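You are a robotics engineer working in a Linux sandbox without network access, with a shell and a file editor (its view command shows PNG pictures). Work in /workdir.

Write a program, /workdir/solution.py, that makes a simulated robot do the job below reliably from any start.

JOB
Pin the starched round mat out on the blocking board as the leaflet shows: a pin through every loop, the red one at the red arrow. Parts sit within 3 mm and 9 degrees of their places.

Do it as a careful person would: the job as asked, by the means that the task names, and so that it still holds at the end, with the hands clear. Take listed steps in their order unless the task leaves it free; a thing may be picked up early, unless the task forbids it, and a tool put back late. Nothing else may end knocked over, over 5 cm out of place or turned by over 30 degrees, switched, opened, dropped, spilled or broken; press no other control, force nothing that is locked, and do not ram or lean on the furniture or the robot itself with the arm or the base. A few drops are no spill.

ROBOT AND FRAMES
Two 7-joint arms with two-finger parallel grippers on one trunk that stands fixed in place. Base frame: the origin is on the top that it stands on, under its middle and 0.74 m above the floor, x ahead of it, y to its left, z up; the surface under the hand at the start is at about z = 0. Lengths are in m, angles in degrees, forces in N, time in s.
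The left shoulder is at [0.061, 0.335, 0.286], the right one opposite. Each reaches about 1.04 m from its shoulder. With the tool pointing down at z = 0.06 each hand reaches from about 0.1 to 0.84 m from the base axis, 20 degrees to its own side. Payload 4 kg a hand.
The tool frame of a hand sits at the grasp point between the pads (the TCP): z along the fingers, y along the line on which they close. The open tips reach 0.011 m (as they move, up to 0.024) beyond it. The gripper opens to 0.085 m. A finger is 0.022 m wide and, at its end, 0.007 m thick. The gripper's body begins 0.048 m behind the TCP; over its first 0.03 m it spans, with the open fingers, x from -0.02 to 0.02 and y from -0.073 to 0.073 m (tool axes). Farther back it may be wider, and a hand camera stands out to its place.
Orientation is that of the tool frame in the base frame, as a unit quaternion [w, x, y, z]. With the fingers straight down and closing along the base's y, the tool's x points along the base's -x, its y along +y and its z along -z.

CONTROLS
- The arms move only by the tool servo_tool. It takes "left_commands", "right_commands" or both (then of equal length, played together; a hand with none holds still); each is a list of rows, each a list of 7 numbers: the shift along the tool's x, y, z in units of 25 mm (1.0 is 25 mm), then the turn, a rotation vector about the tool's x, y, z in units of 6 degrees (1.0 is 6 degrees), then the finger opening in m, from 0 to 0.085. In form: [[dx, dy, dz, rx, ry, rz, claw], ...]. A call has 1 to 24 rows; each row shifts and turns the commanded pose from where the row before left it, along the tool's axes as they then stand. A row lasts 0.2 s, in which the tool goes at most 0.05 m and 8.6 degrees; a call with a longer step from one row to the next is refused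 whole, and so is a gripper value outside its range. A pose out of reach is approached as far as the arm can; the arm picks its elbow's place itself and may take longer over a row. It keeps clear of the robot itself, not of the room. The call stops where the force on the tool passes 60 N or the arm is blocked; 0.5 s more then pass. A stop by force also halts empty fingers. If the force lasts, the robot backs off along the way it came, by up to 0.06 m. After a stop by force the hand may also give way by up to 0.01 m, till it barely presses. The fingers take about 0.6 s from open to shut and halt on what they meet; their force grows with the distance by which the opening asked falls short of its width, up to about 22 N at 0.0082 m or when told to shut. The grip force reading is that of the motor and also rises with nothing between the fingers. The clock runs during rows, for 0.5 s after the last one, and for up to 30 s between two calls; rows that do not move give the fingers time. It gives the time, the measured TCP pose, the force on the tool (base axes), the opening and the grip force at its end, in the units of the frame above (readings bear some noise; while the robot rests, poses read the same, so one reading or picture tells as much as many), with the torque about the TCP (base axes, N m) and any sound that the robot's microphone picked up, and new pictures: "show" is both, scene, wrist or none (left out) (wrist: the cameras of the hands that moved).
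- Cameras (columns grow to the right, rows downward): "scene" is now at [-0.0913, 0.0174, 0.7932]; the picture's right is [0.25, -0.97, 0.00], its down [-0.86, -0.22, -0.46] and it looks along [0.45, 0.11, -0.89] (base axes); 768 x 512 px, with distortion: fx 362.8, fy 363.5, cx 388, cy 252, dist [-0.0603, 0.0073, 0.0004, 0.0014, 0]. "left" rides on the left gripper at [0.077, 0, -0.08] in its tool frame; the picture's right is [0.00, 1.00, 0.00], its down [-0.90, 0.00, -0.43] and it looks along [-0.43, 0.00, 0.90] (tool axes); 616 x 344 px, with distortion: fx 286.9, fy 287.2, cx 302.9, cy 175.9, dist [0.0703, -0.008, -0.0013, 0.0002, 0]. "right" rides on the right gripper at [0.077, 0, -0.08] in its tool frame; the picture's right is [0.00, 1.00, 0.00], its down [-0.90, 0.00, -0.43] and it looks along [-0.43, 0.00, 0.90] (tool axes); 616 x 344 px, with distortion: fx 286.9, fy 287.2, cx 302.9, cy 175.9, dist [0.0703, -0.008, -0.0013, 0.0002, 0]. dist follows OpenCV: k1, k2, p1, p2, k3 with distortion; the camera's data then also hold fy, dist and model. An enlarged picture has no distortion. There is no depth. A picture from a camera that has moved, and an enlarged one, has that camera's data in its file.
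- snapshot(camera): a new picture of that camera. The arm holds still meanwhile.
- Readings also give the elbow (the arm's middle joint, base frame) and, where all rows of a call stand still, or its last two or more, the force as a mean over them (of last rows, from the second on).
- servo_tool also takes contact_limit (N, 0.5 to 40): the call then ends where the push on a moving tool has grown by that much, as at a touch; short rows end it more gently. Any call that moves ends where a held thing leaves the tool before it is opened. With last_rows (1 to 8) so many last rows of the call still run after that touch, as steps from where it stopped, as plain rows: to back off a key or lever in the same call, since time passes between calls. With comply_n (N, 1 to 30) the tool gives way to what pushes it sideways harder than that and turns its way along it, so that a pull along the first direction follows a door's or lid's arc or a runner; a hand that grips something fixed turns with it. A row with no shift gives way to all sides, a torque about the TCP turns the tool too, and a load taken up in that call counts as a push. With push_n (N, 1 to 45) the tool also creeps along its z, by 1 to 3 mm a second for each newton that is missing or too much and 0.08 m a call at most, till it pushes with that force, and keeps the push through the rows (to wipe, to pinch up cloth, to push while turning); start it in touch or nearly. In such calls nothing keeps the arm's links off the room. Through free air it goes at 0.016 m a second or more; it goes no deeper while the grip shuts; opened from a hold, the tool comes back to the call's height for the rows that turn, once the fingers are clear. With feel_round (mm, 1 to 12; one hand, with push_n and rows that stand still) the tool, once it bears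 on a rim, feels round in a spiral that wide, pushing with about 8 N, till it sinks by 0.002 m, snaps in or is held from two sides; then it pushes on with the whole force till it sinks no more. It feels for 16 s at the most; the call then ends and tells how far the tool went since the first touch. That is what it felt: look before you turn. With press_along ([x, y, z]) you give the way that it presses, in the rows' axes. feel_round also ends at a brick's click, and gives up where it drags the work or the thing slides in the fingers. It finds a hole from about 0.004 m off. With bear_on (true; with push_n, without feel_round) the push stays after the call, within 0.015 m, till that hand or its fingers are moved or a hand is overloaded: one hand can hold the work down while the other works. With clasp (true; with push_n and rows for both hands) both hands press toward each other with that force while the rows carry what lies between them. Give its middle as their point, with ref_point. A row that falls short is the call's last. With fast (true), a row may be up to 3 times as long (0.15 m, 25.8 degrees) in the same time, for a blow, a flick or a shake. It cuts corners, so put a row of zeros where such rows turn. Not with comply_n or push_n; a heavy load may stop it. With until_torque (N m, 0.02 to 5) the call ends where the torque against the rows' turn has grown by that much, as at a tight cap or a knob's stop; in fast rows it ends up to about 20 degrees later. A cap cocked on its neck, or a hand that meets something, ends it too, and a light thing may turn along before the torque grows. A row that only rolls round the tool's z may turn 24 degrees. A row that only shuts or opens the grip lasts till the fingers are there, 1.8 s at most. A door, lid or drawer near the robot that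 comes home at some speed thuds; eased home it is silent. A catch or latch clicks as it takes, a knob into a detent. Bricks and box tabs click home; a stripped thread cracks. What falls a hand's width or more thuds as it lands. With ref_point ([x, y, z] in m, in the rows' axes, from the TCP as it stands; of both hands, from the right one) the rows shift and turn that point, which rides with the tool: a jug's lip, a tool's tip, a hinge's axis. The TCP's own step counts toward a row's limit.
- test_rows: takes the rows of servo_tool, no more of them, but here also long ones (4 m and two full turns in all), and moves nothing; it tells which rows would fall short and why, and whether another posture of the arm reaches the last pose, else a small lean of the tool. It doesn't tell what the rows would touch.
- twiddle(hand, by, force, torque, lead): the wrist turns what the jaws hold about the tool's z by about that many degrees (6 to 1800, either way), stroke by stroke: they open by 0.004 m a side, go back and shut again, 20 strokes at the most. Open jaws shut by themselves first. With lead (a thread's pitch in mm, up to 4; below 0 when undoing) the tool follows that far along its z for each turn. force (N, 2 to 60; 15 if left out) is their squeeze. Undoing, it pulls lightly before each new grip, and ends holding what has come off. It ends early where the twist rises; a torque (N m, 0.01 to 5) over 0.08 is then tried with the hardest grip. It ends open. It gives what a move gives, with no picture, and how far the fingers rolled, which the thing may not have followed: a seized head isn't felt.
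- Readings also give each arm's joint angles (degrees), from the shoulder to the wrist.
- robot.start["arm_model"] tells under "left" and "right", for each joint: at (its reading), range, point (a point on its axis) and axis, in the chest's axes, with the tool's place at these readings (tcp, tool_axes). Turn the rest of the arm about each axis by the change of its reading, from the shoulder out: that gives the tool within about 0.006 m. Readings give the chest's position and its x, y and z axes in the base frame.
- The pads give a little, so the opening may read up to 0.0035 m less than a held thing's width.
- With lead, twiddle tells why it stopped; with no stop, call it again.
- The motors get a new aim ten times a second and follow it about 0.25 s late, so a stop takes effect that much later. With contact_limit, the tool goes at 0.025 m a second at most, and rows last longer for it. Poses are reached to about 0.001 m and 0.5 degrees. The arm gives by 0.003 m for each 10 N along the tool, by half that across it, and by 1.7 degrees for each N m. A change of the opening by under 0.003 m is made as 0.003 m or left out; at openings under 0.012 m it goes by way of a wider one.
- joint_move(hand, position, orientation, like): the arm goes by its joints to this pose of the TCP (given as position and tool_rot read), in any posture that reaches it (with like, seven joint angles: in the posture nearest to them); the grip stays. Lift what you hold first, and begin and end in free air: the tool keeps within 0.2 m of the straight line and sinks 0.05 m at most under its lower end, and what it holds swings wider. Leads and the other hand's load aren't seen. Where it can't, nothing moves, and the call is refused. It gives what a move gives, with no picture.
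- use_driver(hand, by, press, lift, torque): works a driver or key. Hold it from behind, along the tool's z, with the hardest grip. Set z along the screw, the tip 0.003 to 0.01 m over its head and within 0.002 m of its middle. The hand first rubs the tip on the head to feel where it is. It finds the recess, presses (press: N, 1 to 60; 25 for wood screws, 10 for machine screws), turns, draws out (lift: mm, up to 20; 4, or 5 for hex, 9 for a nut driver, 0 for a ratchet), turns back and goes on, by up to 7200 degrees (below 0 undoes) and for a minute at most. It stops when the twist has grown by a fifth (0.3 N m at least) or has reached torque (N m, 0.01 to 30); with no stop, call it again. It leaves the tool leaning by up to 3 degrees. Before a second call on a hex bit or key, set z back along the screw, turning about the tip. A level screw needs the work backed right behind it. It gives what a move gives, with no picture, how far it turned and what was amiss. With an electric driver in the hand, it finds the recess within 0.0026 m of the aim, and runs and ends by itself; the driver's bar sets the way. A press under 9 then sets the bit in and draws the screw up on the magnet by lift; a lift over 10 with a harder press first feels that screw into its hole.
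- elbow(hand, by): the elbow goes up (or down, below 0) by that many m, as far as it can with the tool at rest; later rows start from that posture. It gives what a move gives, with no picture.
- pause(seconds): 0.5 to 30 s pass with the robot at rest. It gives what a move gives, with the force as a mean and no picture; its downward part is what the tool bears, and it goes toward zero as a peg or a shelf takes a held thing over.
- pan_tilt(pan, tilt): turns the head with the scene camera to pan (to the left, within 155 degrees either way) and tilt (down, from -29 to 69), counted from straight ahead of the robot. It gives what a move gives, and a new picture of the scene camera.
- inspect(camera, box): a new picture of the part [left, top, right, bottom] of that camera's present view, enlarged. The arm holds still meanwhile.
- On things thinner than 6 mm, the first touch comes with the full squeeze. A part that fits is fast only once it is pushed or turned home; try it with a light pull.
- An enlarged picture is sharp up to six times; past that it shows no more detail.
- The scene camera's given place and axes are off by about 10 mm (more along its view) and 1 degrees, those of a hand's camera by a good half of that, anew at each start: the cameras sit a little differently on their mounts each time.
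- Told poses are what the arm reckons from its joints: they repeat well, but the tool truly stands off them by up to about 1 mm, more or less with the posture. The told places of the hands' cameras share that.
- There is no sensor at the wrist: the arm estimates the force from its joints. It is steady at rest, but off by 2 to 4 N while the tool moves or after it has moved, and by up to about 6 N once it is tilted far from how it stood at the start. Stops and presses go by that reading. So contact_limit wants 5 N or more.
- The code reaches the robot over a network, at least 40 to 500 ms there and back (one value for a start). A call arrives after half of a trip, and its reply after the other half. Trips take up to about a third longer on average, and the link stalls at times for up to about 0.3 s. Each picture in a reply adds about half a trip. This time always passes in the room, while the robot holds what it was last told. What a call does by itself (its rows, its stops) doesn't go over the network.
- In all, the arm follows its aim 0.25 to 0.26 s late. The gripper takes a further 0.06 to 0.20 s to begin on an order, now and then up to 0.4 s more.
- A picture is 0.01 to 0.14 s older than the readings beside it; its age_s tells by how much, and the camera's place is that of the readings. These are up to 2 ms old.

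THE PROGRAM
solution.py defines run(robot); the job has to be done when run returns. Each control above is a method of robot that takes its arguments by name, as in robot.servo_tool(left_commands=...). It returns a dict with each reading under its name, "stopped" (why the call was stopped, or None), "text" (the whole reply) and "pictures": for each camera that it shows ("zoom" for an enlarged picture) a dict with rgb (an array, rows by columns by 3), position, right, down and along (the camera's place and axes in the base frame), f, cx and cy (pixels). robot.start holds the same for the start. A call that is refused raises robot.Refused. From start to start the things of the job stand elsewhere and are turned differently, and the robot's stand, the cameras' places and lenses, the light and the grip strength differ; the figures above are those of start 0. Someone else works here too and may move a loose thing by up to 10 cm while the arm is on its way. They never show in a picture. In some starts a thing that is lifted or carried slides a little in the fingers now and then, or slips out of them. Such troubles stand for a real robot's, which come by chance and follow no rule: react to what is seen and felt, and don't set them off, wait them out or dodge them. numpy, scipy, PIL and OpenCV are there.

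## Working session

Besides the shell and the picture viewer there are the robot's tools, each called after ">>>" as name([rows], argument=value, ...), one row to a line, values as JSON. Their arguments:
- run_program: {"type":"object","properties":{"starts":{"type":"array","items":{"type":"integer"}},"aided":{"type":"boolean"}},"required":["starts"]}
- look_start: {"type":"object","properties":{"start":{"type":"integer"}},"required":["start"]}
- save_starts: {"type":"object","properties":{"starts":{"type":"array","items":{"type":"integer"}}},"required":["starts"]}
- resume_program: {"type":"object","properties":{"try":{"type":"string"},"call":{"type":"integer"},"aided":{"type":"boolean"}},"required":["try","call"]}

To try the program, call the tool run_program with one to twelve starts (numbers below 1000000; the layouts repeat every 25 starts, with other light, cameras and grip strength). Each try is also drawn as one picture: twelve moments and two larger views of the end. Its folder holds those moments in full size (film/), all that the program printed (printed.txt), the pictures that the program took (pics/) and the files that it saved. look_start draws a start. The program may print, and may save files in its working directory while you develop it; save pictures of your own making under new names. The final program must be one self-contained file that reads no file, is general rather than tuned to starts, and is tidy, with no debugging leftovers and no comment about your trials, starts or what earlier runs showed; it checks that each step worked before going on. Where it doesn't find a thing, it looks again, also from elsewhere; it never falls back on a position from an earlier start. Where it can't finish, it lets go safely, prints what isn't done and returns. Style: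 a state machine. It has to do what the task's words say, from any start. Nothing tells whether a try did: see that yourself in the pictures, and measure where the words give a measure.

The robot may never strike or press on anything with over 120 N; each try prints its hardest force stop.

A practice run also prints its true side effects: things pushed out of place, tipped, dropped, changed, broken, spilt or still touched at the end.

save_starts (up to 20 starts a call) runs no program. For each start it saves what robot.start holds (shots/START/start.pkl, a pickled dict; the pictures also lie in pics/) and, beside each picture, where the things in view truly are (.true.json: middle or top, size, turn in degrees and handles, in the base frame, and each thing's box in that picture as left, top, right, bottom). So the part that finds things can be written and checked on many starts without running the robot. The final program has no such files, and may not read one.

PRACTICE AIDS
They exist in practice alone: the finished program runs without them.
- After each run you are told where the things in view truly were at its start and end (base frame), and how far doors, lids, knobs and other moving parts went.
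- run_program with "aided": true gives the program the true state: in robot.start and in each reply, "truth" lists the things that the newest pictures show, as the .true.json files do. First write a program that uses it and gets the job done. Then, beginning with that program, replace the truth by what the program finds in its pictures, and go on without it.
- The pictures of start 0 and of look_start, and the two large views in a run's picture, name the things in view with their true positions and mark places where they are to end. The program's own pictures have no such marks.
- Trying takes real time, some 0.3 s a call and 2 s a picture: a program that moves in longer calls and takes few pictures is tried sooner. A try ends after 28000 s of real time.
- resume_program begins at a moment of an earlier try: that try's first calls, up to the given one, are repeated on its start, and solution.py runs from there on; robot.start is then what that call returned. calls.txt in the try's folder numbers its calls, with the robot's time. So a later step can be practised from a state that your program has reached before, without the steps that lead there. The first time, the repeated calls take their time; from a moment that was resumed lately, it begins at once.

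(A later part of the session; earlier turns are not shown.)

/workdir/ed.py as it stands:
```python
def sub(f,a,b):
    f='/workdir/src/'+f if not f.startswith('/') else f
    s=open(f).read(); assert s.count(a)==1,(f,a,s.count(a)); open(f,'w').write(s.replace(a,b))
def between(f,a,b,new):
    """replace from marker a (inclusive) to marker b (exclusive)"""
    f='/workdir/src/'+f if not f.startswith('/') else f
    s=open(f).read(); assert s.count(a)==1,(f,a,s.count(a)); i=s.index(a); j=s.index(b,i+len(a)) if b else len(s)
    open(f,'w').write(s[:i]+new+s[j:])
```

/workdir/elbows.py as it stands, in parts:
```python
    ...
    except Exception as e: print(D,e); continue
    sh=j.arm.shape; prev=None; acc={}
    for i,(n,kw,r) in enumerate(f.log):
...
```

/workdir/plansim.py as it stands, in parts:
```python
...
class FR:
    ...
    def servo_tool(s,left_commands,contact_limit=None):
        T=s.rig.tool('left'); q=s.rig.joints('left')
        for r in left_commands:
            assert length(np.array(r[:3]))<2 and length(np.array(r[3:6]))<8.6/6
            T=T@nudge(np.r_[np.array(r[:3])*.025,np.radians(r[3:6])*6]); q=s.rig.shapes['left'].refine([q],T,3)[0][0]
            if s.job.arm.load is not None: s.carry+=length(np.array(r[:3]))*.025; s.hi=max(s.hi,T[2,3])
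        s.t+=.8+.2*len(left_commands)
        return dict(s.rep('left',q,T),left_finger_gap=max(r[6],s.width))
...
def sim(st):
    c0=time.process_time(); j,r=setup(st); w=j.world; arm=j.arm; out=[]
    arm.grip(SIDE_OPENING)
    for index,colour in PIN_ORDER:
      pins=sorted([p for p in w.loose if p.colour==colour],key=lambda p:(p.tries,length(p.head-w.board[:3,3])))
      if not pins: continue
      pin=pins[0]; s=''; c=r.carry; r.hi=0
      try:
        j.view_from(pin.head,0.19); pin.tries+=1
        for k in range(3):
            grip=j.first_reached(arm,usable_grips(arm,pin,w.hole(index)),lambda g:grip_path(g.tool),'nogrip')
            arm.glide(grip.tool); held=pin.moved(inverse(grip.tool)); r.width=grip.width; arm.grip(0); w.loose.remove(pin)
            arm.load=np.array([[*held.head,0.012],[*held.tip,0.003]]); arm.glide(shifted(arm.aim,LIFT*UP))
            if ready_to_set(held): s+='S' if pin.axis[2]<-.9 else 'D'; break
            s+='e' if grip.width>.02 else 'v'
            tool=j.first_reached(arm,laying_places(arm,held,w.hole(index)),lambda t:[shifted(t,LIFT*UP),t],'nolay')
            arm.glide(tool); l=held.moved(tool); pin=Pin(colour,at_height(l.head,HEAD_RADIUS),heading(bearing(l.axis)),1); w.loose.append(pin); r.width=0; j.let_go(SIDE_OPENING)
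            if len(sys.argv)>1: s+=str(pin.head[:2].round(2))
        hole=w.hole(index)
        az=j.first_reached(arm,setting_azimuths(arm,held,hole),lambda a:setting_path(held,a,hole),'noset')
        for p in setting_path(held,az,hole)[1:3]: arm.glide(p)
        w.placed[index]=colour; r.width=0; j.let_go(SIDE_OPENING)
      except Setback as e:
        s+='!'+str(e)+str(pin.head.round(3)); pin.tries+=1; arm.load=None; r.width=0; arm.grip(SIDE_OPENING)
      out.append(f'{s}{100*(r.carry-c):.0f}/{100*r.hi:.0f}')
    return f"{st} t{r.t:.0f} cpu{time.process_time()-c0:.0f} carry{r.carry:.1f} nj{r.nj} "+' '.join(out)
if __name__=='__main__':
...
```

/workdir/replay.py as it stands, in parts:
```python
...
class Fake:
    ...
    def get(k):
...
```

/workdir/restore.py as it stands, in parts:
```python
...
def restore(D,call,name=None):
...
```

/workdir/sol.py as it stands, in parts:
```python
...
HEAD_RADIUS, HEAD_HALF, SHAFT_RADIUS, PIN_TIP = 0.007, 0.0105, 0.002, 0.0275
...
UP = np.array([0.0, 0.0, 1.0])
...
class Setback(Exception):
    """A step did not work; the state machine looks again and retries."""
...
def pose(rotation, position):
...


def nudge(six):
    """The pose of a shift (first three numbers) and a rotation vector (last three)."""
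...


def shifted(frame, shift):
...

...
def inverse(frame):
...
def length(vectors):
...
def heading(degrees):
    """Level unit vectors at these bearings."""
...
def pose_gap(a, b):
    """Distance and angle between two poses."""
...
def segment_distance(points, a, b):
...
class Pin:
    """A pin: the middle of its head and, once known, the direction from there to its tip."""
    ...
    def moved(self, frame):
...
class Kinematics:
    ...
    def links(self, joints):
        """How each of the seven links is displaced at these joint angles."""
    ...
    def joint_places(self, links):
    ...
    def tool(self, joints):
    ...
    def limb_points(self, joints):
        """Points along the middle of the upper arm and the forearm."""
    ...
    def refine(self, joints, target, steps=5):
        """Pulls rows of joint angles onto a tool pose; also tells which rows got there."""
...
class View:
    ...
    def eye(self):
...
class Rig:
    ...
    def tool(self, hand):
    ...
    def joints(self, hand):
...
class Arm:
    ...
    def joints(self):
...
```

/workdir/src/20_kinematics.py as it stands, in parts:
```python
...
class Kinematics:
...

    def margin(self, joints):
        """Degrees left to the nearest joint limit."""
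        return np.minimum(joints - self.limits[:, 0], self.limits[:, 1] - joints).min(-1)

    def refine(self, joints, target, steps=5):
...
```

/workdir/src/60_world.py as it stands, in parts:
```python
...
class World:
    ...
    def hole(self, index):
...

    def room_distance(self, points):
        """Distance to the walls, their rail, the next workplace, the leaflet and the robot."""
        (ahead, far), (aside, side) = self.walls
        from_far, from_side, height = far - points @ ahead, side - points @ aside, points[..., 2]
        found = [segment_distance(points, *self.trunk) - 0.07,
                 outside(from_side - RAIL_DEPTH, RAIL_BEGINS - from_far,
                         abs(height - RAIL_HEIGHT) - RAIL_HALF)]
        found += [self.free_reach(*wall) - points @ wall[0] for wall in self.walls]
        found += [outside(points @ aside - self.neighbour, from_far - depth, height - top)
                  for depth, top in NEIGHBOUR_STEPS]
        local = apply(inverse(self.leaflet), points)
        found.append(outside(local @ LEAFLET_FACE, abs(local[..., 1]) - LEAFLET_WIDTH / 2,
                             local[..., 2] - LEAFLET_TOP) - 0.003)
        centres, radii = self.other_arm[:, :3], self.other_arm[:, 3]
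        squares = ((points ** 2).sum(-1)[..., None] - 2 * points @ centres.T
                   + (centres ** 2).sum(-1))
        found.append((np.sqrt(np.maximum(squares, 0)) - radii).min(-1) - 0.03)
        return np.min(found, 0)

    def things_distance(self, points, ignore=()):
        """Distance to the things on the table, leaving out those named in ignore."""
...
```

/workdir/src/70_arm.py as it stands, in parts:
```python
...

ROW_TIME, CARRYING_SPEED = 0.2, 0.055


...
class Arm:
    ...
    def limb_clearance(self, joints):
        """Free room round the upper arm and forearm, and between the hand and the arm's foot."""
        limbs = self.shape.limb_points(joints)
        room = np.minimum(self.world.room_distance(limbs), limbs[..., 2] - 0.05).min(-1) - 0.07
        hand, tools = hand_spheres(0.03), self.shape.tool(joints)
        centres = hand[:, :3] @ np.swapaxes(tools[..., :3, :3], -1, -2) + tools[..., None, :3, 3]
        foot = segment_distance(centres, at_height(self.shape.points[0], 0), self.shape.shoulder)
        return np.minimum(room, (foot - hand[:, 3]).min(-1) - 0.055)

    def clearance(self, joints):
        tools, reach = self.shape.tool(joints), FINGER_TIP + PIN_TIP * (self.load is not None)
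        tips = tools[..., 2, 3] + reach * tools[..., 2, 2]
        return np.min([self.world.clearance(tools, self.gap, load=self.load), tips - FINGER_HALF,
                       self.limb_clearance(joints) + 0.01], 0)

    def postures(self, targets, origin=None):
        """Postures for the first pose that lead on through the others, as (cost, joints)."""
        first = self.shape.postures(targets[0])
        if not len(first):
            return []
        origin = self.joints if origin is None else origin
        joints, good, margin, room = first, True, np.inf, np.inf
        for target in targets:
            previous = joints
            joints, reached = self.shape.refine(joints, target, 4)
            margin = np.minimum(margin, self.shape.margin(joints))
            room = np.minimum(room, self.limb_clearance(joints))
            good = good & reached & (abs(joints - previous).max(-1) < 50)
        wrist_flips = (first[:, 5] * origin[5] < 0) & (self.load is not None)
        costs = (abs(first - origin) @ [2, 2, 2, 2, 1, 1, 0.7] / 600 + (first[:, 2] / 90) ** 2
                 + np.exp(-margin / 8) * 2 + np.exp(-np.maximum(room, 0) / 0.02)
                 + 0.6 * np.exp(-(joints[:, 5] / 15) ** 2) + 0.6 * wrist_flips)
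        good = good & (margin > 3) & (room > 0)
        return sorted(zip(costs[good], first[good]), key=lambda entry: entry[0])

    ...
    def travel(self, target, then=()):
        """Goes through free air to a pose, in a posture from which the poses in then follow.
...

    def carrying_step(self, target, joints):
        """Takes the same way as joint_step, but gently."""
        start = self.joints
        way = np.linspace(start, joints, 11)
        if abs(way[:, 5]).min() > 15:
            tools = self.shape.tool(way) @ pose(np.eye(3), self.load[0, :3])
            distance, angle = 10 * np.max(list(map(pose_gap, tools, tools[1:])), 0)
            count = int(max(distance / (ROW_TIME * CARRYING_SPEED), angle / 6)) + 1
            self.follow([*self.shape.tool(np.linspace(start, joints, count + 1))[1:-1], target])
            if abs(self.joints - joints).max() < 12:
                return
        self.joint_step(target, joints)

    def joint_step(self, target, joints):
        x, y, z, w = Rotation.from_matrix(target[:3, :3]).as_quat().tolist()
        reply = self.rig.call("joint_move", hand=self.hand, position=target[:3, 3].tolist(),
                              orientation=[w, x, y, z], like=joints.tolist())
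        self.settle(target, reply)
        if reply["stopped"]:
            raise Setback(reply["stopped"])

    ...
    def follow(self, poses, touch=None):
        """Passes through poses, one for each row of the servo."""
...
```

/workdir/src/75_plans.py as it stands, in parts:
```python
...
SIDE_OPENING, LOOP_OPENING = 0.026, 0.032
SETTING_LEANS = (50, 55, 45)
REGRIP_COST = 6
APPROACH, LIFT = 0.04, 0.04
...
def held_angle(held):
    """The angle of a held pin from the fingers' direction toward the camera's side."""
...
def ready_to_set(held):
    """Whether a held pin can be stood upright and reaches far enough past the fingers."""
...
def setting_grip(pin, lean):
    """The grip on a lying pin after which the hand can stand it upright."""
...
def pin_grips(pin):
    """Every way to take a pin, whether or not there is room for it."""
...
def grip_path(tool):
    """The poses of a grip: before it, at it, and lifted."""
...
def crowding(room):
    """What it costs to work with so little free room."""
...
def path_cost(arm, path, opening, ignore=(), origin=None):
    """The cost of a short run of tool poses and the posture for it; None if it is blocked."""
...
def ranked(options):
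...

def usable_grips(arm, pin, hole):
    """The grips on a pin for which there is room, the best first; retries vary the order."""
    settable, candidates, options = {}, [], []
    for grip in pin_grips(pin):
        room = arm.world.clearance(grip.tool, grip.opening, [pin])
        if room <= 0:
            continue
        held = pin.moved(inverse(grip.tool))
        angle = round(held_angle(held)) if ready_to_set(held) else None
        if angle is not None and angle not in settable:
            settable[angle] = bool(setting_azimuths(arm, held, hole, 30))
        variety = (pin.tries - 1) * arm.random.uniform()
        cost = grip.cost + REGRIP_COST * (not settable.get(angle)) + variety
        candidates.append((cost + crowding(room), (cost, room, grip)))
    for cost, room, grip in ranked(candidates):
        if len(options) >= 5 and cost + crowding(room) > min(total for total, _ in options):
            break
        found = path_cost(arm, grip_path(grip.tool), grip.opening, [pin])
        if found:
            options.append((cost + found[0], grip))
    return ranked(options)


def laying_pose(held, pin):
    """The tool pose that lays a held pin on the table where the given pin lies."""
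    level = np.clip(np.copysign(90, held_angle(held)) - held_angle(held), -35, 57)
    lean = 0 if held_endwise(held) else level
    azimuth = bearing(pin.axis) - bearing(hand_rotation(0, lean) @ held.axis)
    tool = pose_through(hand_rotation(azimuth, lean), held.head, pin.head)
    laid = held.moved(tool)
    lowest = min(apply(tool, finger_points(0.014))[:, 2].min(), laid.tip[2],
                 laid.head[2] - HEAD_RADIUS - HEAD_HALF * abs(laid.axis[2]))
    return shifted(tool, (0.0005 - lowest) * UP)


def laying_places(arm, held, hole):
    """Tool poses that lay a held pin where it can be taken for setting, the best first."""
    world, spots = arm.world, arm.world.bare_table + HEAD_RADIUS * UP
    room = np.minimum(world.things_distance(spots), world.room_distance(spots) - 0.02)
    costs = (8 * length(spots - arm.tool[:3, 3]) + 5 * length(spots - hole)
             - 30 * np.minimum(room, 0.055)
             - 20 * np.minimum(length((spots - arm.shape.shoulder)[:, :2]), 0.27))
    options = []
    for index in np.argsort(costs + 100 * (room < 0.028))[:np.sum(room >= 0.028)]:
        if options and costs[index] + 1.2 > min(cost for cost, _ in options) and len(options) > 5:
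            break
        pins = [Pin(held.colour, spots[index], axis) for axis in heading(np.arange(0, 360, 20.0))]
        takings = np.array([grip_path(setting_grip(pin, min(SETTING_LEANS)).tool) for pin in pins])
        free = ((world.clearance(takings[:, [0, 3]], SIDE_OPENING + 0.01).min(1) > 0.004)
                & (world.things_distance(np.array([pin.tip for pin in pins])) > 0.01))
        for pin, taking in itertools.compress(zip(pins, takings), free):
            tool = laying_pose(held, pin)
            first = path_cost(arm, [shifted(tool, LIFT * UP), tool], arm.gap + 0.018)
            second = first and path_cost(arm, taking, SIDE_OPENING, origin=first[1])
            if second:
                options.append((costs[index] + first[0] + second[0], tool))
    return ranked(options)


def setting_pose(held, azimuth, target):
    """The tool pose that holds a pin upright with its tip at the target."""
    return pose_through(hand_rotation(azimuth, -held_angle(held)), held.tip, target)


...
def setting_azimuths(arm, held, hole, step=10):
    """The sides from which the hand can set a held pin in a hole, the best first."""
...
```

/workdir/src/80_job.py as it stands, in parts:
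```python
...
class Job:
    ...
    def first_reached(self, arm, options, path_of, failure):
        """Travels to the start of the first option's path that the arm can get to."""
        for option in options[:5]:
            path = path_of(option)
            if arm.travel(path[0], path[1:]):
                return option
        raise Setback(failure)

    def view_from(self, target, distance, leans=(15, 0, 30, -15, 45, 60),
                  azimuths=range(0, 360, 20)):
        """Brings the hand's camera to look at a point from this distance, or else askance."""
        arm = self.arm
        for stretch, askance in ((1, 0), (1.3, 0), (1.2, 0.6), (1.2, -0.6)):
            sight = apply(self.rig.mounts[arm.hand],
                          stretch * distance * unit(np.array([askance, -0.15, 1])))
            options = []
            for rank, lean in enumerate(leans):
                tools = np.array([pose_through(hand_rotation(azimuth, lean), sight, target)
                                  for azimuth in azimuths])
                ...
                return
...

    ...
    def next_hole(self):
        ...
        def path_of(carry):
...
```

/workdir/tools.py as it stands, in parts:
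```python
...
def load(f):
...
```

```bash
cd /workdir && export OMP_NUM_THREADS=1 OPENBLAS_NUM_THREADS=1 && sed -i 's/    sh=j.arm.shape; prev=None; acc={}/    if len(j.world.walls)<2: continue\n    sh=j.arm.shape; prev=None; acc={}/' elbows.py && time python elbows.py | tail -16
```

```text
 [-175.  175.]]
[-0.03   0.529 -0.104] 012_start24 254 servo_tool [  91.    49.2   -8.4   93.9   45.5   70.4 -148.4]
[-0.02   0.511  0.126] 012_start14 261 servo_tool [  91.5   45.    11.7  109.1 -105.3  -52.2  -15.5]
[-0.013  0.153  0.172] 018_start108 642 servo_tool [  10.8   57.8   59.2  134.3  -63.    85.  -157.1]
[-0.007  0.162  0.306] 017_start108 373 servo_tool [ -2.6  38.5  29.8 136.6 -57.9  53.8   4.1]
[-0.007  0.129  0.899] 013_start22 148 servo_tool [-18.2  35.2   8.3 126.3 -41.7  46.1 -17.7]
[-0.007  0.132  0.894] 020_start122 121 servo_tool [-17.7  35.4   9.1 126.2 -42.3  46.3 -17. ]
[-0.002  0.074  0.953] 012_start13 405 servo_tool [-27.5  41.9 -20.5  97.8  19.5  43.8   7.9]
[-0.002  0.092  0.961] 012_start2 420 servo_tool [-20.4  50.2 -12.2  78.8   2.3  65.  150.4]
[-0.     0.107  0.894] 015_start109 438 servo_tool [-24.8  33.3   2.7 134.2 -41.3  39.6 -14.1]
[0.001 0.185 0.792] 012_start10 375 joint_move [  -5.7   24.8   32.4  139.9  -36.2   22.8 -154.8]
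[0.001 0.468 0.154] 012_start17 75 joint_move [ 58.3  47.1 -31.5 136.6  48.3  57.5 158.3]
[0.002 0.244 0.727] 011_start7 470 servo_tool [ -41.1   49.6    3.4   81.1   -3.6   49.4 -154.6]
[0.003 0.122 0.916] 020_start114 374 servo_tool [-23.8  29.5  -0.7 126.6   1.4  23.9  12.9]
[0.003 0.218 0.885] 011_start6 421 servo_tool [  2.5  57.7  29.   65.1 -25.4  78.4   6.3]
4759
real	0m8.745s
user	0m8.224s
sys	0m0.473s
```

```bash
cd /workdir && export OMP_NUM_THREADS=1 OPENBLAS_NUM_THREADS=1 && cat > servofit.py <<'EOF'
from restore import *
sh,M=pickle.load(open('/tmp/servo.pkl','rb'))
el=lambda q:sh.joint_places(sh.links(q))[...,3,:]
R=[]
for D,i,q0,q1,rows in M:
    if abs(q1-q0).max()<8: continue
    T=sh.tool(q0); q=q0
    for r in rows:
        T=T@nudge(np.r_[r[:3]*.025,np.radians(r[3:6])*6]); q=sh.refine([q],T,2)[0][0]
    R.append((length(el(q)-el(q1)),D,i,len(rows),q0,q1,q1-q))
e=np.array([r[0] for r in R]); print(len(e),np.percentile(e,[50,90,99,100]))
R.sort(key=lambda r:-r[0])
np.set_printoptions(precision=0)
for r in R[:14]+R[100:2000:200]: print(round(r[0],3),*r[1:])
EOF
time python servofit.py
```

```text
2094 [0.002 0.003 0.009 0.054]
0.054 012_start24 362 8 [  3.  48. -33. 119. 156. -43.  92.] [  0.  44. -34. 124. 157. -43. 139.] [  8.  -5.  13.   0. -14.  -3.  15.]
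0.044 016_start100 491 11 [  38.   55.   33.  128.   56.   32. -160.] [  44.   65.   41.  126.   44.   22. -153.] [  6.   3.   8.   0. -13.  -6.  12.]
0.039 017_start108 151 8 [   9.   39.  -25.  104. -156.  -42.   91.] [   8.   42.  -25.   96. -156.  -47.   50.] [ -7.   2. -12.  -0.  11.  -2. -10.]
0.039 017_start108 154 8 [   6.   48.  -25.   82. -157.  -55.  -32.] [   4.   52.  -25.   77. -156.  -56.  -74.] [ -6.   2. -12.   0.  11.  -1.  -7.]
0.038 013_start16 186 8 [-26.  44. -31. 131. 158. -38.  99.] [-36.  38. -34. 132. 161. -40. 141.] [  6.  -4.  10.   0. -10.  -2.  12.]
0.038 017_start108 152 8 [   8.   42.  -25.   96. -156.  -47.   50.] [   7.   45.  -25.   89. -156.  -51.    8.] [ -7.   2. -12.  -0.  11.  -2.  -9.]
0.034 017_start108 153 8 [   7.   45.  -25.   89. -156.  -51.    8.] [   6.   48.  -25.   82. -157.  -55.  -32.] [ -6.   2. -11.  -1.  10.  -2.  -7.]
0.033 017_start101 545 9 [  19.   40.  -24.  111. -153.  -73.  119.] [   2.   44.  -50.  118. -156.  -75.  150.] [-4.  3. -8.  0.  4. -2. -6.]
0.031 012_start24 145 4 [  34.   48.  -34.  110. -161.  -76.  159.] [  32.   54.  -40.  102. -157.  -82.  154.] [-4.  3. -7. -0.  4. -2. -5.]
0.031 017_start108 127 4 [  36.   51.  -34.  102. -162.  -81.  159.] [  35.   58.  -40.   93. -157.  -88.  155.] [-4.  3. -8. -0.  4. -2. -5.]
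0.028 016_start103 143 4 [  24.   46.  -34.  108. -161.  -74.  159.] [  22.   52.  -40.  100. -156.  -80.  155.] [-4.  3. -7. -0.  4. -2. -5.]
0.025 016_start100 395 24 [  -5.   46.    4.   89.   16.   70. -152.] [  13.   28.    6.  115.   -4.   38. -161.] [ 7. -0. 10.  0. -8.  0.  8.]
0.021 012_start9 129 8 [ -6.  46. -33. 126. 148. -36.  95.] [-15.  46. -41. 127. 155. -35. 133.] [ 3. -2.  5.  0. -7. -1.  7.]
0.02 012_start14 316 5 [ 14.  37.  24. 107. 157. -40.  77.] [ 16.  37.  23. 108. 158. -39. 100.] [ 4.  1.  7.  0. -6. -1.  6.]
0.004 015_start109 489 11 [-32.  15. -11. 128.  62. -40.  54.] [-30.  24.  -7. 137.  63. -56. 113.] [-1.  0. -2.  0. -1.  0.  1.]
0.003 012_start12 240 7 [59. 47. 21. 99. 24. 60.  9.] [52. 48.  9. 90. 32. 65. 45.] [-0. -0. -0.  1.  0. -0. -0.]
0.003 012_start14 341 8 [ 33.  52.   3.  88.  28.  77. -62.] [ 28.  52. -10.  88.  32.  80. -26.] [ 0. -0.  0.  1. -0. -1. -0.]
0.002 016_start103 183 11 [ 46.  49. -25. 118. -92. -69. -23.] [  41.   44.  -22.  117. -107.  -69.  -66.] [ 0.  0.  0. -0. -0. -0.  0.]
0.002 011_start3 139 7 [ 32.  44.   7. 106. -28.  70.  32.] [ 42.  44.  19. 109. -23.  76.   3.] [ 0.  0.  1. -0. -0.  0.  1.]
0.002 013_start29 142 14 [   5.   31.    3.  109.   -3.   40. -110.] [  -0.   40.   18.  101.  -17.   42. -143.] [-0.  0. -1.  0.  1. -0. -1.]
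0.001 012_start8 158 15 [ 33.  41.  -1.  93. -10.  66. -69.] [ 18.  50. -18.  94. -35.  58. -48.] [-0. -0.  0.  0. -0. -0.  0.]
0.001 011_start3 359 16 [  51.   39.   37.  126.  -17.   58. -113.] [ 38.  30.  23. 117. -32.  62. -87.] [-0. -0. -0. -0.  0.  0.  0.]
0.001 017_start100 333 10 [ 51.  42.  23. 130.  46.  39. -58.] [ 47.  37.   7. 124.  53.  48. -14.] [ 0. -0.  0. -0. -0.  0. -0.]
0.001 018_start100 198 4 [34. 41. -1. 89. -1. 66. -5.] [34. 46. -1. 80. -1. 70. -5.] [-0.  0. -0.  0.  0.  0. -0.]
real	0m6.322s
user	0m6.288s
sys	0m0.032s
```

```bash
cd /workdir && export OMP_NUM_THREADS=1 OPENBLAS_NUM_THREADS=1 && cat > servofit.py <<'EOF'
from restore import *
sh,M=pickle.load(open('/tmp/servo.pkl','rb'))
el=lambda q:sh.joint_places(sh.links(q))[...,3,:]
R=[]
for D,i,q0,q1,rows in M:
    T=sh.tool(q0); q=q0; Q=[q]
    for r in rows:
        T=T@nudge(np.r_[r[:3]*.025,np.radians(r[3:6])*6]); q=sh.refine([q],T,2)[0][0]; Q.append(q)
    Q=np.array(Q); m=np.minimum(Q-sh.limits[:,0],sh.limits[:,1]-Q).min(0)
    R.append((length(el(q)-el(q1)),np.delete(m,3).min(),D,i,len(rows),m,q1-q))
A=np.array([r[:2] for r in R])
for lo,hi in ((-99,5),(5,10),(10,14),(14,17),(17,20),(20,23),(23,26),(26,30),(30,200)):
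    s=A[(A[:,1]>=lo)&(A[:,1]<hi),0]; print(lo,hi,len(s),len(s) and np.percentile(s,[50,90,100]))
np.set_printoptions(precision=0)
for r in sorted([r for r in R if r[1]>20],key=lambda r:-r[0])[:10]: print(round(r[0],3),*r[2:])
EOF
time python servofit.py; grep -n "def segment_distance" -A8 src/10_geometry.py; grep -n "def pose_gap" -A6 src/10_geometry.py; (time python plansim.py) > /tmp/plan_before.txt 2>&1; cut -c1-170 /tmp/plan_before.txt
```

```text
-99 5 7 [0.002 0.045 0.054]
5 10 15 [0.004 0.039 0.044]
10 14 41 [0.001 0.02  0.031]
14 17 60 [0.002 0.017 0.033]
17 20 103 [0.001 0.003 0.017]
20 23 189 [0.001 0.003 0.016]
23 26 191 [0.001 0.003 0.005]
26 30 298 [0.001 0.003 0.005]
30 200 3855 [0.001 0.003 0.008]
0.016 016_start103 149 9 [154.  67. 130.  44.  23.  33.  23.] [-2.  2. -4.  0.  2. -1. -3.]
0.016 011_start7 428 6 [ 24.  73. 174.  17.  22.  62. 173.] [ 3.  0.  4.  0. -3. -2.  3.]
0.016 017_start101 550 2 [168.  74. 130.  33.  21.  42.  24.] [-2.  2. -3. -0.  2. -1. -3.]
0.016 018_start101 168 12 [104.  67. 131.  41.  21.  35.  24.] [ 2.  2.  3.  0. -2. -1.  3.]
0.016 012_start24 151 9 [144.  65. 130.  43.  22.  31.  24.] [-2.  2. -3. -0.  2. -1. -2.]
0.015 017_start108 133 9 [141.  62. 130.  52.  22.  25.  23.] [-2.  1. -4. -0.  2. -1. -2.]
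0.008 016_start103 491 4 [168.  89. 150.  19. 164. 102.  32.] [ 2.  0.  3. -0. -5.  0.  5.]
0.007 020_start122 241 12 [131.  71. 153.  19. 107.  49.  53.] [-1. -0. -1. -0.  0.  0.  0.]
0.007 016_start103 140 11 [142.  76. 130.  34.  20.  40.  24.] [-1.  1. -1. -0.  1. -0. -1.]
0.007 012_start9 208 24 [152.  79. 158.  14.  51.  66. 149.] [-1.  0. -1.  0. -0.  0.  1.]
142:def segment_distance(points, a, b):
143-    along = np.clip((points - a) @ (b - a) / ((b - a) @ (b - a)), 0, 1)
144-    return length(points - a - along[..., None] * (b - a))
145-
146-
147-def outside(*excesses):
148-    """Signed distance to a solid, from the signed distances to its faces."""
149-    excesses = np.stack(excesses)
150-    return np.sqrt((np.maximum(excesses, 0) ** 2).sum(0)) + np.minimum(excesses.max(0), 0)
109:def pose_gap(a, b):
110-    """Distance and angle between two poses."""
111-    return (length(a[:3, 3] - b[:3, 3]),
112-            np.degrees(Rotation.from_matrix(a[:3, :3].T @ b[:3, :3]).magnitude()))
113-
114-
115-def blend(a, b, share):
0 t549 cpu24 carry5.0 nj22 D46/10 D23/10 vD45/10 D45/13 S33/10 S47/13 D59/11 D54/15 D47/10 eD104/13
1 t517 cpu24 carry4.8 nj16 vD52/10 D36/10 vD55/10 S25/10 S47/10 S37/10 vD58/10 D48/16 vD57/10 vD67/11
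2 t539 cpu25 carry4.3 nj24 vD46/10 vD47/10 S21/10 S43/13 S27/10 S48/12 D42/11 S56/16 vD46/15 D58/13
3 t611 cpu33 carry6.4 nj20 S33/10 eD91/10 eD63/10 S45/12 eD58/10 D53/11 vD101/10 D60/16 D43/16 vD90/10
4 t473 cpu24 carry4.5 nj12 S35/11 eD57/10 vD92/11 S42/11 S26/10 S48/12 S33/12 D33/12 D39/10 D49/10
5 t557 cpu29 carry4.4 nj18 S34/10 D33/10 S44/10 S24/10 eD77/10 S30/10 eD96/11 vD51/10 vD47/11
6 t596 cpu35 carry5.5 nj26 D33/10 eD69/10 eD87/14 S44/13 eD41/10 S46/10 S35/12 D57/13 vD65/10 vD70/13
7 t591 cpu49 carry6.7 nj21 vD41/10 eD81/10 S28/10 D45/11 !nogrip[0.467 0.618 0.007]0/0 vD73/10 vD59/10 vD144/20 vD133/22 vD66/11
8 t581 cpu30 carry5.2 nj23 vD42/10 vD53/10 vD67/13 S24/10 D50/11 S29/10 vD74/13 D40/10 eD86/11 D53/10
9 t608 cpu37 carry5.5 nj28 S35/10 vD46/10 vD35/10 S45/10 vD43/10 S49/10 D35/10 D66/14 vD86/14 vD105/13
10 t598 cpu27 carry4.9 nj26 S35/11 S38/10 S23/10 S43/10 vD44/10 vD63/13 vD57/10 vD94/13 D37/10 vD60/10
11 t594 cpu41 carry5.9 nj22 D33/10 S41/10 D29/10 S51/12 S34/10 D50/12 vD60/10 vD134/13 eD54/10 vD102/11
12 t690 cpu40 carry6.4 nj32 S26/10 vD139/19 D29/10 D37/10 S44/12 D47/10 eD53/10 D61/13 vD152/17 eD51/10
13 t618 cpu32 carry5.6 nj23 D33/10 eD83/13 S20/10 vD51/10 D30/10 S47/12 vD65/10 D72/19 vD61/10 eD99/12
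14 t579 cpu42 carry5.4 nj22 eD78/10 D43/10 S24/10 S48/11 S30/10 vD75/12 vD37/10 vD88/11 vD57/13 vD60/10
15 t687 cpu41 carry6.6 nj27 D40/10 vD43/10 eD40/10 S45/12 S29/10 S48/11 vD46/10 vD155/32 vD54/10 eD155/43
16 t499 cpu32 carry4.5 nj27 S36/10 vD78/13 vD34/10 S46/13 S30/10 eD91/11 vD45/10 vD92/16
17 t643 cpu37 carry5.3 nj23 vD93/10 D47/11 D29/10 vD42/10 vD59/13 vD52/10 S34/10 vD58/11 eD72/13 D43/10
18 t553 cpu22 carry4.7 nj20 S38/10 D28/10 vD31/10 S47/12 D31/10 S50/12 S33/10 vD65/10 vD83/11 D61/13
19 t536 cpu34 carry5.5 nj14 S36/11 vD57/10 S21/10 S42/13 S26/10 S45/10 D49/13 vD99/11 eD88/11 vD87/19
20 t575 cpu41 carry5.1 nj22 S37/10 vD47/10 vD33/10 S50/12 S28/10 S51/12 vD56/12 D65/14 vD70/13 vD74/11
21 t606 cpu32 carry4.8 nj18 S30/10 S40/10 S24/10 vD72/10 S37/13 vD60/11 vD50/10 D41/16 eD59/10 vD65/11
22 t656 cpu51 carry6.4 nj22 S37/11 vD48/10 S24/10 S45/10 vD85/15 D117/28 D62/17 vD72/14 vD72/10 eD78/12
23 t636 cpu37 carry6.1 nj15 S38/10 vD46/10 S23/10 S44/10 eD51/10 vD190/31 vD50/10 vD64/10 D40/10 vD68/13
24 t456 cpu27 carry4.8 nj4 S38/11 D47/10 S26/10 S47/12 S33/10 vD81/11 S32/10 D57/13 vD118/13

real	7m17.151s
user	14m0.656s
sys	0m3.701s
real	0m10.937s
user	0m10.891s
sys	0m0.044s
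```

```bash
cd /workdir && export OMP_NUM_THREADS=1 OPENBLAS_NUM_THREADS=1 && grep -n "\.margin(\|ranked(" src/*.py && python - <<'EOF'
from ed import *
sub('20_kinematics.py','''    def margin(self, joints):
        """Degrees left to the nearest joint limit."""
        return np.minimum(joints - self.limits[:, 0], self.limits[:, 1] - joints).min(-1)
''','''    def margin(self, joints, among=range(7)):
        """Degrees left to the nearest joint limit."""
        left = np.minimum(joints - self.limits[:, 0], self.limits[:, 1] - joints)
        return left[..., list(among)].min(-1)

    def elbow_play(self, joints):
        """How far the servo may swing the elbow by itself, to ease a joint near its limit."""
        return 0.005 + 0.0045 * np.clip(25 - self.margin(joints, (0, 1, 2, 4, 5, 6)), 0, 17)
''')
sub('70_arm.py','''    def clearance(self, joints):
''','''    def servo_clearance(self, joints):
        """Free room round the limbs when it is the servo that picks the elbow's place."""
        elbow = self.shape.joint_places(self.shape.links(joints))[..., 3, :]
        room = self.world.room_distance(elbow) - LIMB_RADIUS - self.shape.elbow_play(joints)
        return np.minimum(room, self.limb_clearance(joints))

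    def clearance(self, joints):
''')
sub('70_arm.py','''        room = np.minimum(self.world.room_distance(limbs), limbs[..., 2] - 0.05).min(-1) - 0.07
''','''        room = np.minimum(self.world.room_distance(limbs), limbs[..., 2] - 0.05) - LIMB_RADIUS
''')
sub('70_arm.py','return np.minimum(room, (foot - hand','return np.minimum(room.min(-1), (foot - hand')
sub('70_arm.py','ROW_TIME, CARRYING_SPEED = 0.2, 0.055\n','ROW_TIME, CARRYING_SPEED, LIMB_RADIUS = 0.2, 0.055, 0.07\n')
sub('70_arm.py','room = np.minimum(room, self.limb_clearance(joints))\n            good','room = np.minimum(room, self.servo_clearance(joints))\n            good')
between('70_arm.py','    def carrying_step','    def joint_step','''    def carrying_step(self, target, joints):
        """Takes the same way as joint_step, but gently by the servo where the limbs have room."""
        start = self.joints
        tools = self.shape.tool(np.linspace(start, joints, 11)) @ pose(np.eye(3), self.load[0, :3])
        distance, angle = 10 * np.max(list(map(pose_gap, tools, tools[1:])), 0)
        count = int(max(distance / (ROW_TIME * CARRYING_SPEED), angle / 6)) + 1
        poses = [*self.shape.tool(np.linspace(start, joints, count + 1))[1:-1], target]
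        way = [start]
        for tool in poses:
            way.append(self.shape.refine(way[-1:], tool, 3)[0][0])
        way = np.array(way)
        if abs(way[:, 5]).min() > 15 and self.servo_clearance(way).min() > 0:
            self.follow(poses)
            if abs(self.joints - joints).max() < 12:
                return
        self.joint_step(target, joints)

''')
sub('60_world.py','''        found = [segment_distance(points, *self.trunk) - 0.07,
''','''        found = [self.trunk_distance(points),
''')
sub('60_world.py','''    def room_distance(self, points):
''','''    def trunk_distance(self, points):
        """Distance to the trunk or to the space behind it, since no arm can wrap round it."""
        foot, head = self.trunk
        behind = np.maximum(head[0] * points[..., 2:] / head[2] - points[..., :1], 0)
        return segment_distance(points + behind * heading(0), foot, head) - 0.07

    def room_distance(self, points):
''')
between('75_plans.py','def usable_grips','def laying_pose','''def best_first(candidates, options_of):
    """Yields options by rising cost, working out no more of them than are asked for.

    A candidate comes with the least that its options, given as (cost, option), can cost.
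    """
    waiting = []
    for least, candidate in sorted(candidates, key=lambda entry: entry[0]):
        yield from ranked(entry for entry in waiting if entry[0] <= least)
        waiting = [entry for entry in waiting if entry[0] > least] + list(options_of(*candidate))
    yield from ranked(waiting)


def usable_grips(arm, pin, hole):
    """The grips on a pin for which there is room, the best first; retries vary the order."""
    def options_of(cost, grip):
        found = path_cost(arm, grip_path(grip.tool), grip.opening, [pin])
        if found:
            yield cost + found[0], grip

    settable, candidates = {}, []
    for grip in pin_grips(pin):
        room = arm.world.clearance(grip.tool, grip.opening, [pin])
        if room <= 0:
            continue
        held = pin.moved(inverse(grip.tool))
        angle = round(held_angle(held)) if ready_to_set(held) else None
        if angle is not None and angle not in settable:
            settable[angle] = bool(setting_azimuths(arm, held, hole, 30))
        variety = (pin.tries - 1) * arm.random.uniform()
        cost = grip.cost + REGRIP_COST * (not settable.get(angle)) + variety
        candidates.append((cost + crowding(room), (cost, grip)))
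    return best_first(candidates, options_of)


''')
between('75_plans.py','def laying_places','def setting_pose','''def laying_places(arm, held, hole):
    """Tool poses that lay a held pin where it can be taken for setting, the best first."""
    world, spots = arm.world, arm.world.bare_table + HEAD_RADIUS * UP

    def options_of(cost, spot):
        pins = [Pin(held.colour, spot, axis) for axis in heading(np.arange(0, 360, 20.0))]
        takings = np.array([grip_path(setting_grip(pin, min(SETTING_LEANS)).tool) for pin in pins])
        free = ((world.clearance(takings[:, [0, 3]], SIDE_OPENING + 0.01).min(1) > 0.004)
                & (world.things_distance(np.array([pin.tip for pin in pins])) > 0.01))
        for pin, taking in itertools.compress(zip(pins, takings), free):
            tool = laying_pose(held, pin)
            first = path_cost(arm, [shifted(tool, LIFT * UP), tool], arm.gap + 0.018)
            second = first and path_cost(arm, taking, SIDE_OPENING, origin=first[1])
            if second:
                yield cost + first[0] + second[0], tool

    room = np.minimum(world.things_distance(spots), world.room_distance(spots) - 0.02)
    costs = (8 * length(spots - arm.tool[:3, 3]) + 5 * length(spots - hole)
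             - 30 * np.minimum(room, 0.055)
             - 20 * np.minimum(length((spots - arm.shape.shoulder)[:, :2]), 0.27))
    roomy = itertools.compress(zip(costs, spots), room >= 0.028)
    return best_first([(cost + 1.2, (cost, spot)) for cost, spot in roomy], options_of)


''')
between('80_job.py','        for option in options[:5]:','    def view_from','''        missed = []
        for option in options:
            path = path_of(option)
            if any(distance < 0.02 and angle < 15
                   for distance, angle in (pose_gap(path[0], tool) for tool in missed)):
                continue
            if arm.travel(path[0], path[1:]):
                return option
            missed.append(path[0])
            if len(missed) == 15:
                break
        raise Setback(failure)

''')
EOF
./build.sh; python lint.py | grep -v trial
python - <<'EOF'
from restore import *
import time
D='runs/020_start122'
j,f=restore(D,206,'lay_pin'); arm=j.arm; w=j.world; t=time.time()
T=j.first_reached(arm,laying_places(arm,j.held,w.hole(j.next_hole()[0])),lambda t:[shifted(t,LIFT*UP),t],'no'); print(T[:3,3],time.time()-t)
j,f=restore(D,531,'grip_pin'); arm=j.arm; w=j.world; t=time.time()
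g=j.first_reached(arm,usable_grips(arm,j.pin,w.hole(9)),lambda g:grip_path(g.tool),'no'); print(g,time.time()-t)
EOF
cat > servofit2.py <<'EOF'
from restore import *
sh,M=pickle.load(open('/tmp/servo.pkl','rb'))
el=lambda q:sh.joint_places(sh.links(q))[...,3,:]
M=[m for m in M if min(sh.margin(m[2],(0,1,2,4,5,6)),sh.margin(m[3],(0,1,2,4,5,6)))<26]; print(len(M))
for zone,k in ((0,0),(20,.3),(20,1),(23,.3),(23,1),(25,.3)):
    E=[]
    for D,i,q0,q1,rows in M[::2]:
        T=sh.tool(q0); q=q0
        for r in rows:
            T=T@nudge(np.r_[r[:3]*.025,np.radians(r[3:6])*6]); q=q+k*(np.clip(q,sh.limits[:,0]+zone,sh.limits[:,1]-zone)-q); q=sh.refine([q],T,3)[0][0]
        E.append(length(el(q)-el(q1)))
    print(zone,k,np.percentile(E,[50,90,99,100]))
EOF
python servofit2.py
```

```text
src/20_kinematics.py:117:        return joints[reached & (self.margin(joints) > 3)]
src/70_arm.py:127:            margin = np.minimum(margin, self.shape.margin(joints))
src/70_arm.py:148:                and (tools[:, 2, 2] < 0.1).all() and self.shape.margin(b) > 3)
src/75_plans.py:152:def ranked(options):
src/75_plans.py:170:    for cost, room, grip in ranked(candidates):
src/75_plans.py:176:    return ranked(options)
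src/75_plans.py:212:    return ranked(options)
src/75_plans.py:240:    return ranked(options)
src/75_plans.py:252:    return ranked([(found[0], tool) for found, tool in zip(costs, tools) if found])
src/75_plans.py:287:    return ranked(options)
src/80_job.py:66:            if any(arm.travel(tool) for tool in ranked(options)[:4]):
src/80_job.py:79:        self.first_reached(arm, ranked(options), lambda tool: [tool], "no place to park")
never read: ['_', '__init__']
undefined: set()
look 1814 print(f"{state.__name__}: {setback}")
look 2368 print("Not done: " + "; ".join(undone) if undone else "Done: the mat is pinned out.")
[ 0.194 -0.007  0.025] 3.677639961242676
Grip(tool=array([[ 0.814,  0.34 , -0.47 ,  0.079],
       [ 0.295, -0.94 , -0.17 , -0.139],
       [-0.5  ,  0.   , -0.866,  0.028],
       [ 0.   ,  0.   ,  0.   ,  1.   ]]), opening=0.026000000000000002, width=0.014, cost=np.float64(0.36)) 1.4045970439910889
605
0 0 [0.001 0.003 0.03  0.039]
20 0.3 [0.002 0.007 0.021 0.027]
20 1 [0.002 0.012 0.027 0.068]
23 0.3 [0.002 0.01  0.02  0.041]
23 1 [0.003 0.019 0.042 0.094]
25 0.3 [0.003 0.012 0.024 0.051]
```

```bash
cd /workdir && export OMP_NUM_THREADS=1 OPENBLAS_NUM_THREADS=1 && python - <<'EOF'
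from ed import *
f='/workdir/plansim.py'
sub(f,"s.nj=0\n","s.nj=0; s.wall=1\n")
sub(f,"q=s.rig.shapes['left'].refine([q],T,3)[0][0]\n","sh=s.rig.shapes['left']; q=q+.4*any(r[:6])*(np.clip(q,sh.limits[:,0]+20,sh.limits[:,1]-20)-q); q=sh.refine([q],T,3)[0][0]\n            s.wall=min([s.wall]+[(d-sh.limb_points(q)@o).min()-.06 for o,d in s.job.world.walls])\n")
sub(f,"nj{r.nj} ","nj{r.nj} wall{r.wall*1000:.0f} ")
sub(f,"if len(sys.argv)>1: s+=","if 1<len(sys.argv)<4: s+=")
EOF
(time python plansim.py) > /tmp/plan_after.txt 2>&1; cut -c1-170 /tmp/plan_after.txt
```

```text
0 t548 cpu25 carry5.0 nj21 wall37 D46/10 D23/10 vD45/10 D45/13 S33/10 S47/13 D59/11 D54/15 D47/10 eD104/13
1 t517 cpu25 carry4.8 nj16 wall27 vD52/10 D36/10 vD55/10 S25/10 S47/10 S37/10 vD58/10 D48/16 vD57/10 vD67/11
2 t539 cpu27 carry4.3 nj24 wall16 vD46/10 vD47/10 S21/10 S43/13 S27/10 S48/12 D42/11 S56/16 vD46/15 D58/13
3 t615 cpu35 carry6.4 nj23 wall29 S33/10 eD88/10 eD63/10 S45/12 eD58/10 D54/13 vD101/10 D60/16 D43/16 vD90/10
4 t467 cpu27 carry4.5 nj10 wall98 S35/11 eD55/10 vD92/11 S42/11 S26/10 S48/12 S33/12 D33/12 D39/10 D49/10
5 t571 cpu33 carry4.7 nj15 wall11 S34/10 D33/10 S44/10 S24/10 eD77/10 S30/10 eD96/11 vD51/10 vD84/11
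6 t596 cpu40 carry5.4 nj26 wall11 D33/10 eD69/10 eD80/14 S44/13 eD41/10 S46/10 S35/12 D57/13 vD65/10 vD70/13
7 t592 cpu56 carry6.7 nj22 wall22 vD41/10 eD81/10 S28/10 D45/11 !nogrip[0.467 0.618 0.007]0/0 vD73/10 vD59/10 vD144/20 vD131/20 vD66/11
8 t581 cpu34 carry5.2 nj23 wall75 vD42/10 vD53/10 vD67/13 S24/10 D50/11 S29/10 vD74/13 D40/10 eD86/11 D53/10
9 t593 cpu42 carry5.7 nj26 wall23 S35/10 vD73/11 vD35/10 S45/10 vD40/10 S48/10 D35/10 D68/16 vD89/14 vD104/15
10 t599 cpu31 carry4.9 nj26 wall-2 S35/11 S38/10 S23/10 S43/10 vD44/10 vD63/13 vD52/10 vD94/13 D37/10 vD60/10
11 t594 cpu44 carry5.9 nj22 wall38 D33/10 S41/10 D29/10 S51/12 S34/10 D50/12 vD60/10 vD134/13 eD54/10 vD102/11
12 t687 cpu44 carry6.4 nj31 wall10 S26/10 vD139/19 D29/10 D37/10 S44/12 D47/10 eD53/10 D61/13 vD153/29 eD51/10
13 t616 cpu35 carry5.6 nj22 wall24 D33/10 eD83/13 S20/10 vD50/10 D30/10 S47/12 vD65/10 D72/19 vD61/10 eD99/12
14 t579 cpu46 carry5.4 nj22 wall18 eD78/10 D43/10 S24/10 S48/11 S30/10 vD75/12 vD37/10 vD88/11 vD57/13 vD60/10
15 t663 cpu39 carry6.3 nj24 wall27 D41/10 vD43/10 eD40/10 S45/12 S29/10 S48/11 vD46/10 vD155/32 vD54/10 eD132/34
16 t500 cpu36 carry4.5 nj27 wall18 S36/10 vD78/13 vD34/10 S46/13 S30/10 eD91/11 vD45/10 vD92/16
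17 t641 cpu42 carry5.3 nj22 wall19 vD93/10 D47/11 D29/10 vD42/10 vD59/13 vD53/10 S34/10 vD58/11 eD72/13 D43/10
18 t523 cpu23 carry4.7 nj16 wall23 S38/10 D28/10 vD31/10 S47/12 D31/10 S50/12 S33/10 vD90/16 vD59/10 D61/13
19 t517 cpu35 carry5.3 nj15 wall27 S36/11 vD57/10 S21/10 S42/13 S26/10 S45/10 D49/13 vD99/11 eD66/11 vD88/17
20 t573 cpu40 carry5.1 nj21 wall69 S37/10 vD47/10 vD33/10 S50/12 S28/10 S51/12 vD56/12 D65/14 vD70/13 vD74/11
21 t602 cpu37 carry5.5 nj16 wall26 S30/10 S40/10 S24/10 vD72/10 S37/13 vD130/13 vD50/10 D41/16 eD59/10 vD65/11
22 t671 cpu48 carry7.4 nj20 wall17 S37/11 vD79/14 S24/10 S45/10 vD85/15 D161/27 D56/13 vD132/23 vD40/13 eD78/12
23 t667 cpu40 carry6.9 nj22 wall15 S38/10 vD46/10 S23/10 S44/10 eD51/10 vD263/34 vD50/10 vD64/10 D40/10 vD66/11
24 t449 cpu29 carry4.4 nj5 wall71 S38/11 D46/10 S26/10 S47/12 S33/10 vD48/11 S32/10 D57/13 vD118/13

real	7m44.576s
user	15m9.592s
sys	0m3.688s
```

```bash
cd /workdir && export OMP_NUM_THREADS=1 OPENBLAS_NUM_THREADS=1 && cat > dbg10.py <<'EOF'
import plansim,traceback,sys,numpy as np
from sol import *
np.set_printoptions(precision=3,suppress=True,linewidth=160)
s0=plansim.FR.servo_tool
def servo(s,**k):
    w=s.wall; s.wall=1; q0=s.rig.joints('left'); r=s0(s,**k)
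    if s.wall<0.014:
        q=r['left_joint angles']; sh=s.job.arm.shape; o,d=s.job.world.walls[1]
        print([f.name for f in traceback.extract_stack()[2:-2]],len(k['left_commands']),round(s.wall,3),q0.round(),q.round(),s.job.arm.servo_clearance(q0).round(3),(d-sh.limb_points(q)@o).argmin())
    s.wall=min(w,s.wall); return r
plansim.FR.servo_tool=servo
print(plansim.sim(int(sys.argv[1])))
EOF
python dbg10.py 10 & python dbg10.py 12 > /tmp/o12; wait; cat /tmp/o12; python dbg10.py 5 & python dbg10.py 6 > /tmp/o12; wait; cat /tmp/o12
```

```text
['let_go', 'follow'] 9 -0.002 [-20.  46.  -2. 109. -47.  40. 140.] [-21.  41.   1. 108. -44.  46. 137.] 0.001 13
10 t599 cpu32 carry4.9 nj26 wall-2 S35/11 S38/10 S23/10 S43/10 v[0.52 0.33]D44/10 v[0.53 0.37]D63/13 v[0.5  0.31]D52/10 v[0.53 0.37]D94/13 D37/10 v[0.53 0.37]D60/10
['let_go', 'follow'] 9 0.01 [-13.  56.  -0.  91. -32.  68. 155.] [-15.  54.   1.  87. -30.  74. 153.] 0.017 13
12 t687 cpu46 carry6.4 nj31 wall10 S26/10 v[0.44 0.28]D139/19 D29/10 D37/10 S44/12 D47/10 e[0.46 0.26]D53/10 D61/13 v[0.46 0.26]D153/29 e[0.46 0.26]D51/10
['let_go', 'follow'] 9 0.011 [-20.  51.  -2.  93. -21.  60. -28.] [-21.  48.  -1.  90. -20.  67. -29.] 0.013 13
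5 t571 cpu33 carry4.7 nj15 wall11 S34/10 D33/10 S44/10 S24/10 e[ 0.26 -0.  ]D77/10 S30/10 e[0.24 0.  ]D96/11 v[0.46 0.34]D51/10 v[0.46 0.34]D84/11
['let_go', 'follow'] 9 0.011 [-15.  50.  -1.  96. -34.  53. 140.] [-16.  47.   1.  94. -32.  59. 138.] 0.015 13
6 t596 cpu40 carry5.4 nj26 wall11 D33/10 e[0.18 0.02]D69/10 e[0.18 0.04]D80/14 S44/13 e[0.51 0.32]D41/10 S46/10 S35/12 D57/13 v[0.29 0.47]D65/10 v[0.52 0.3 ]D70/13
```

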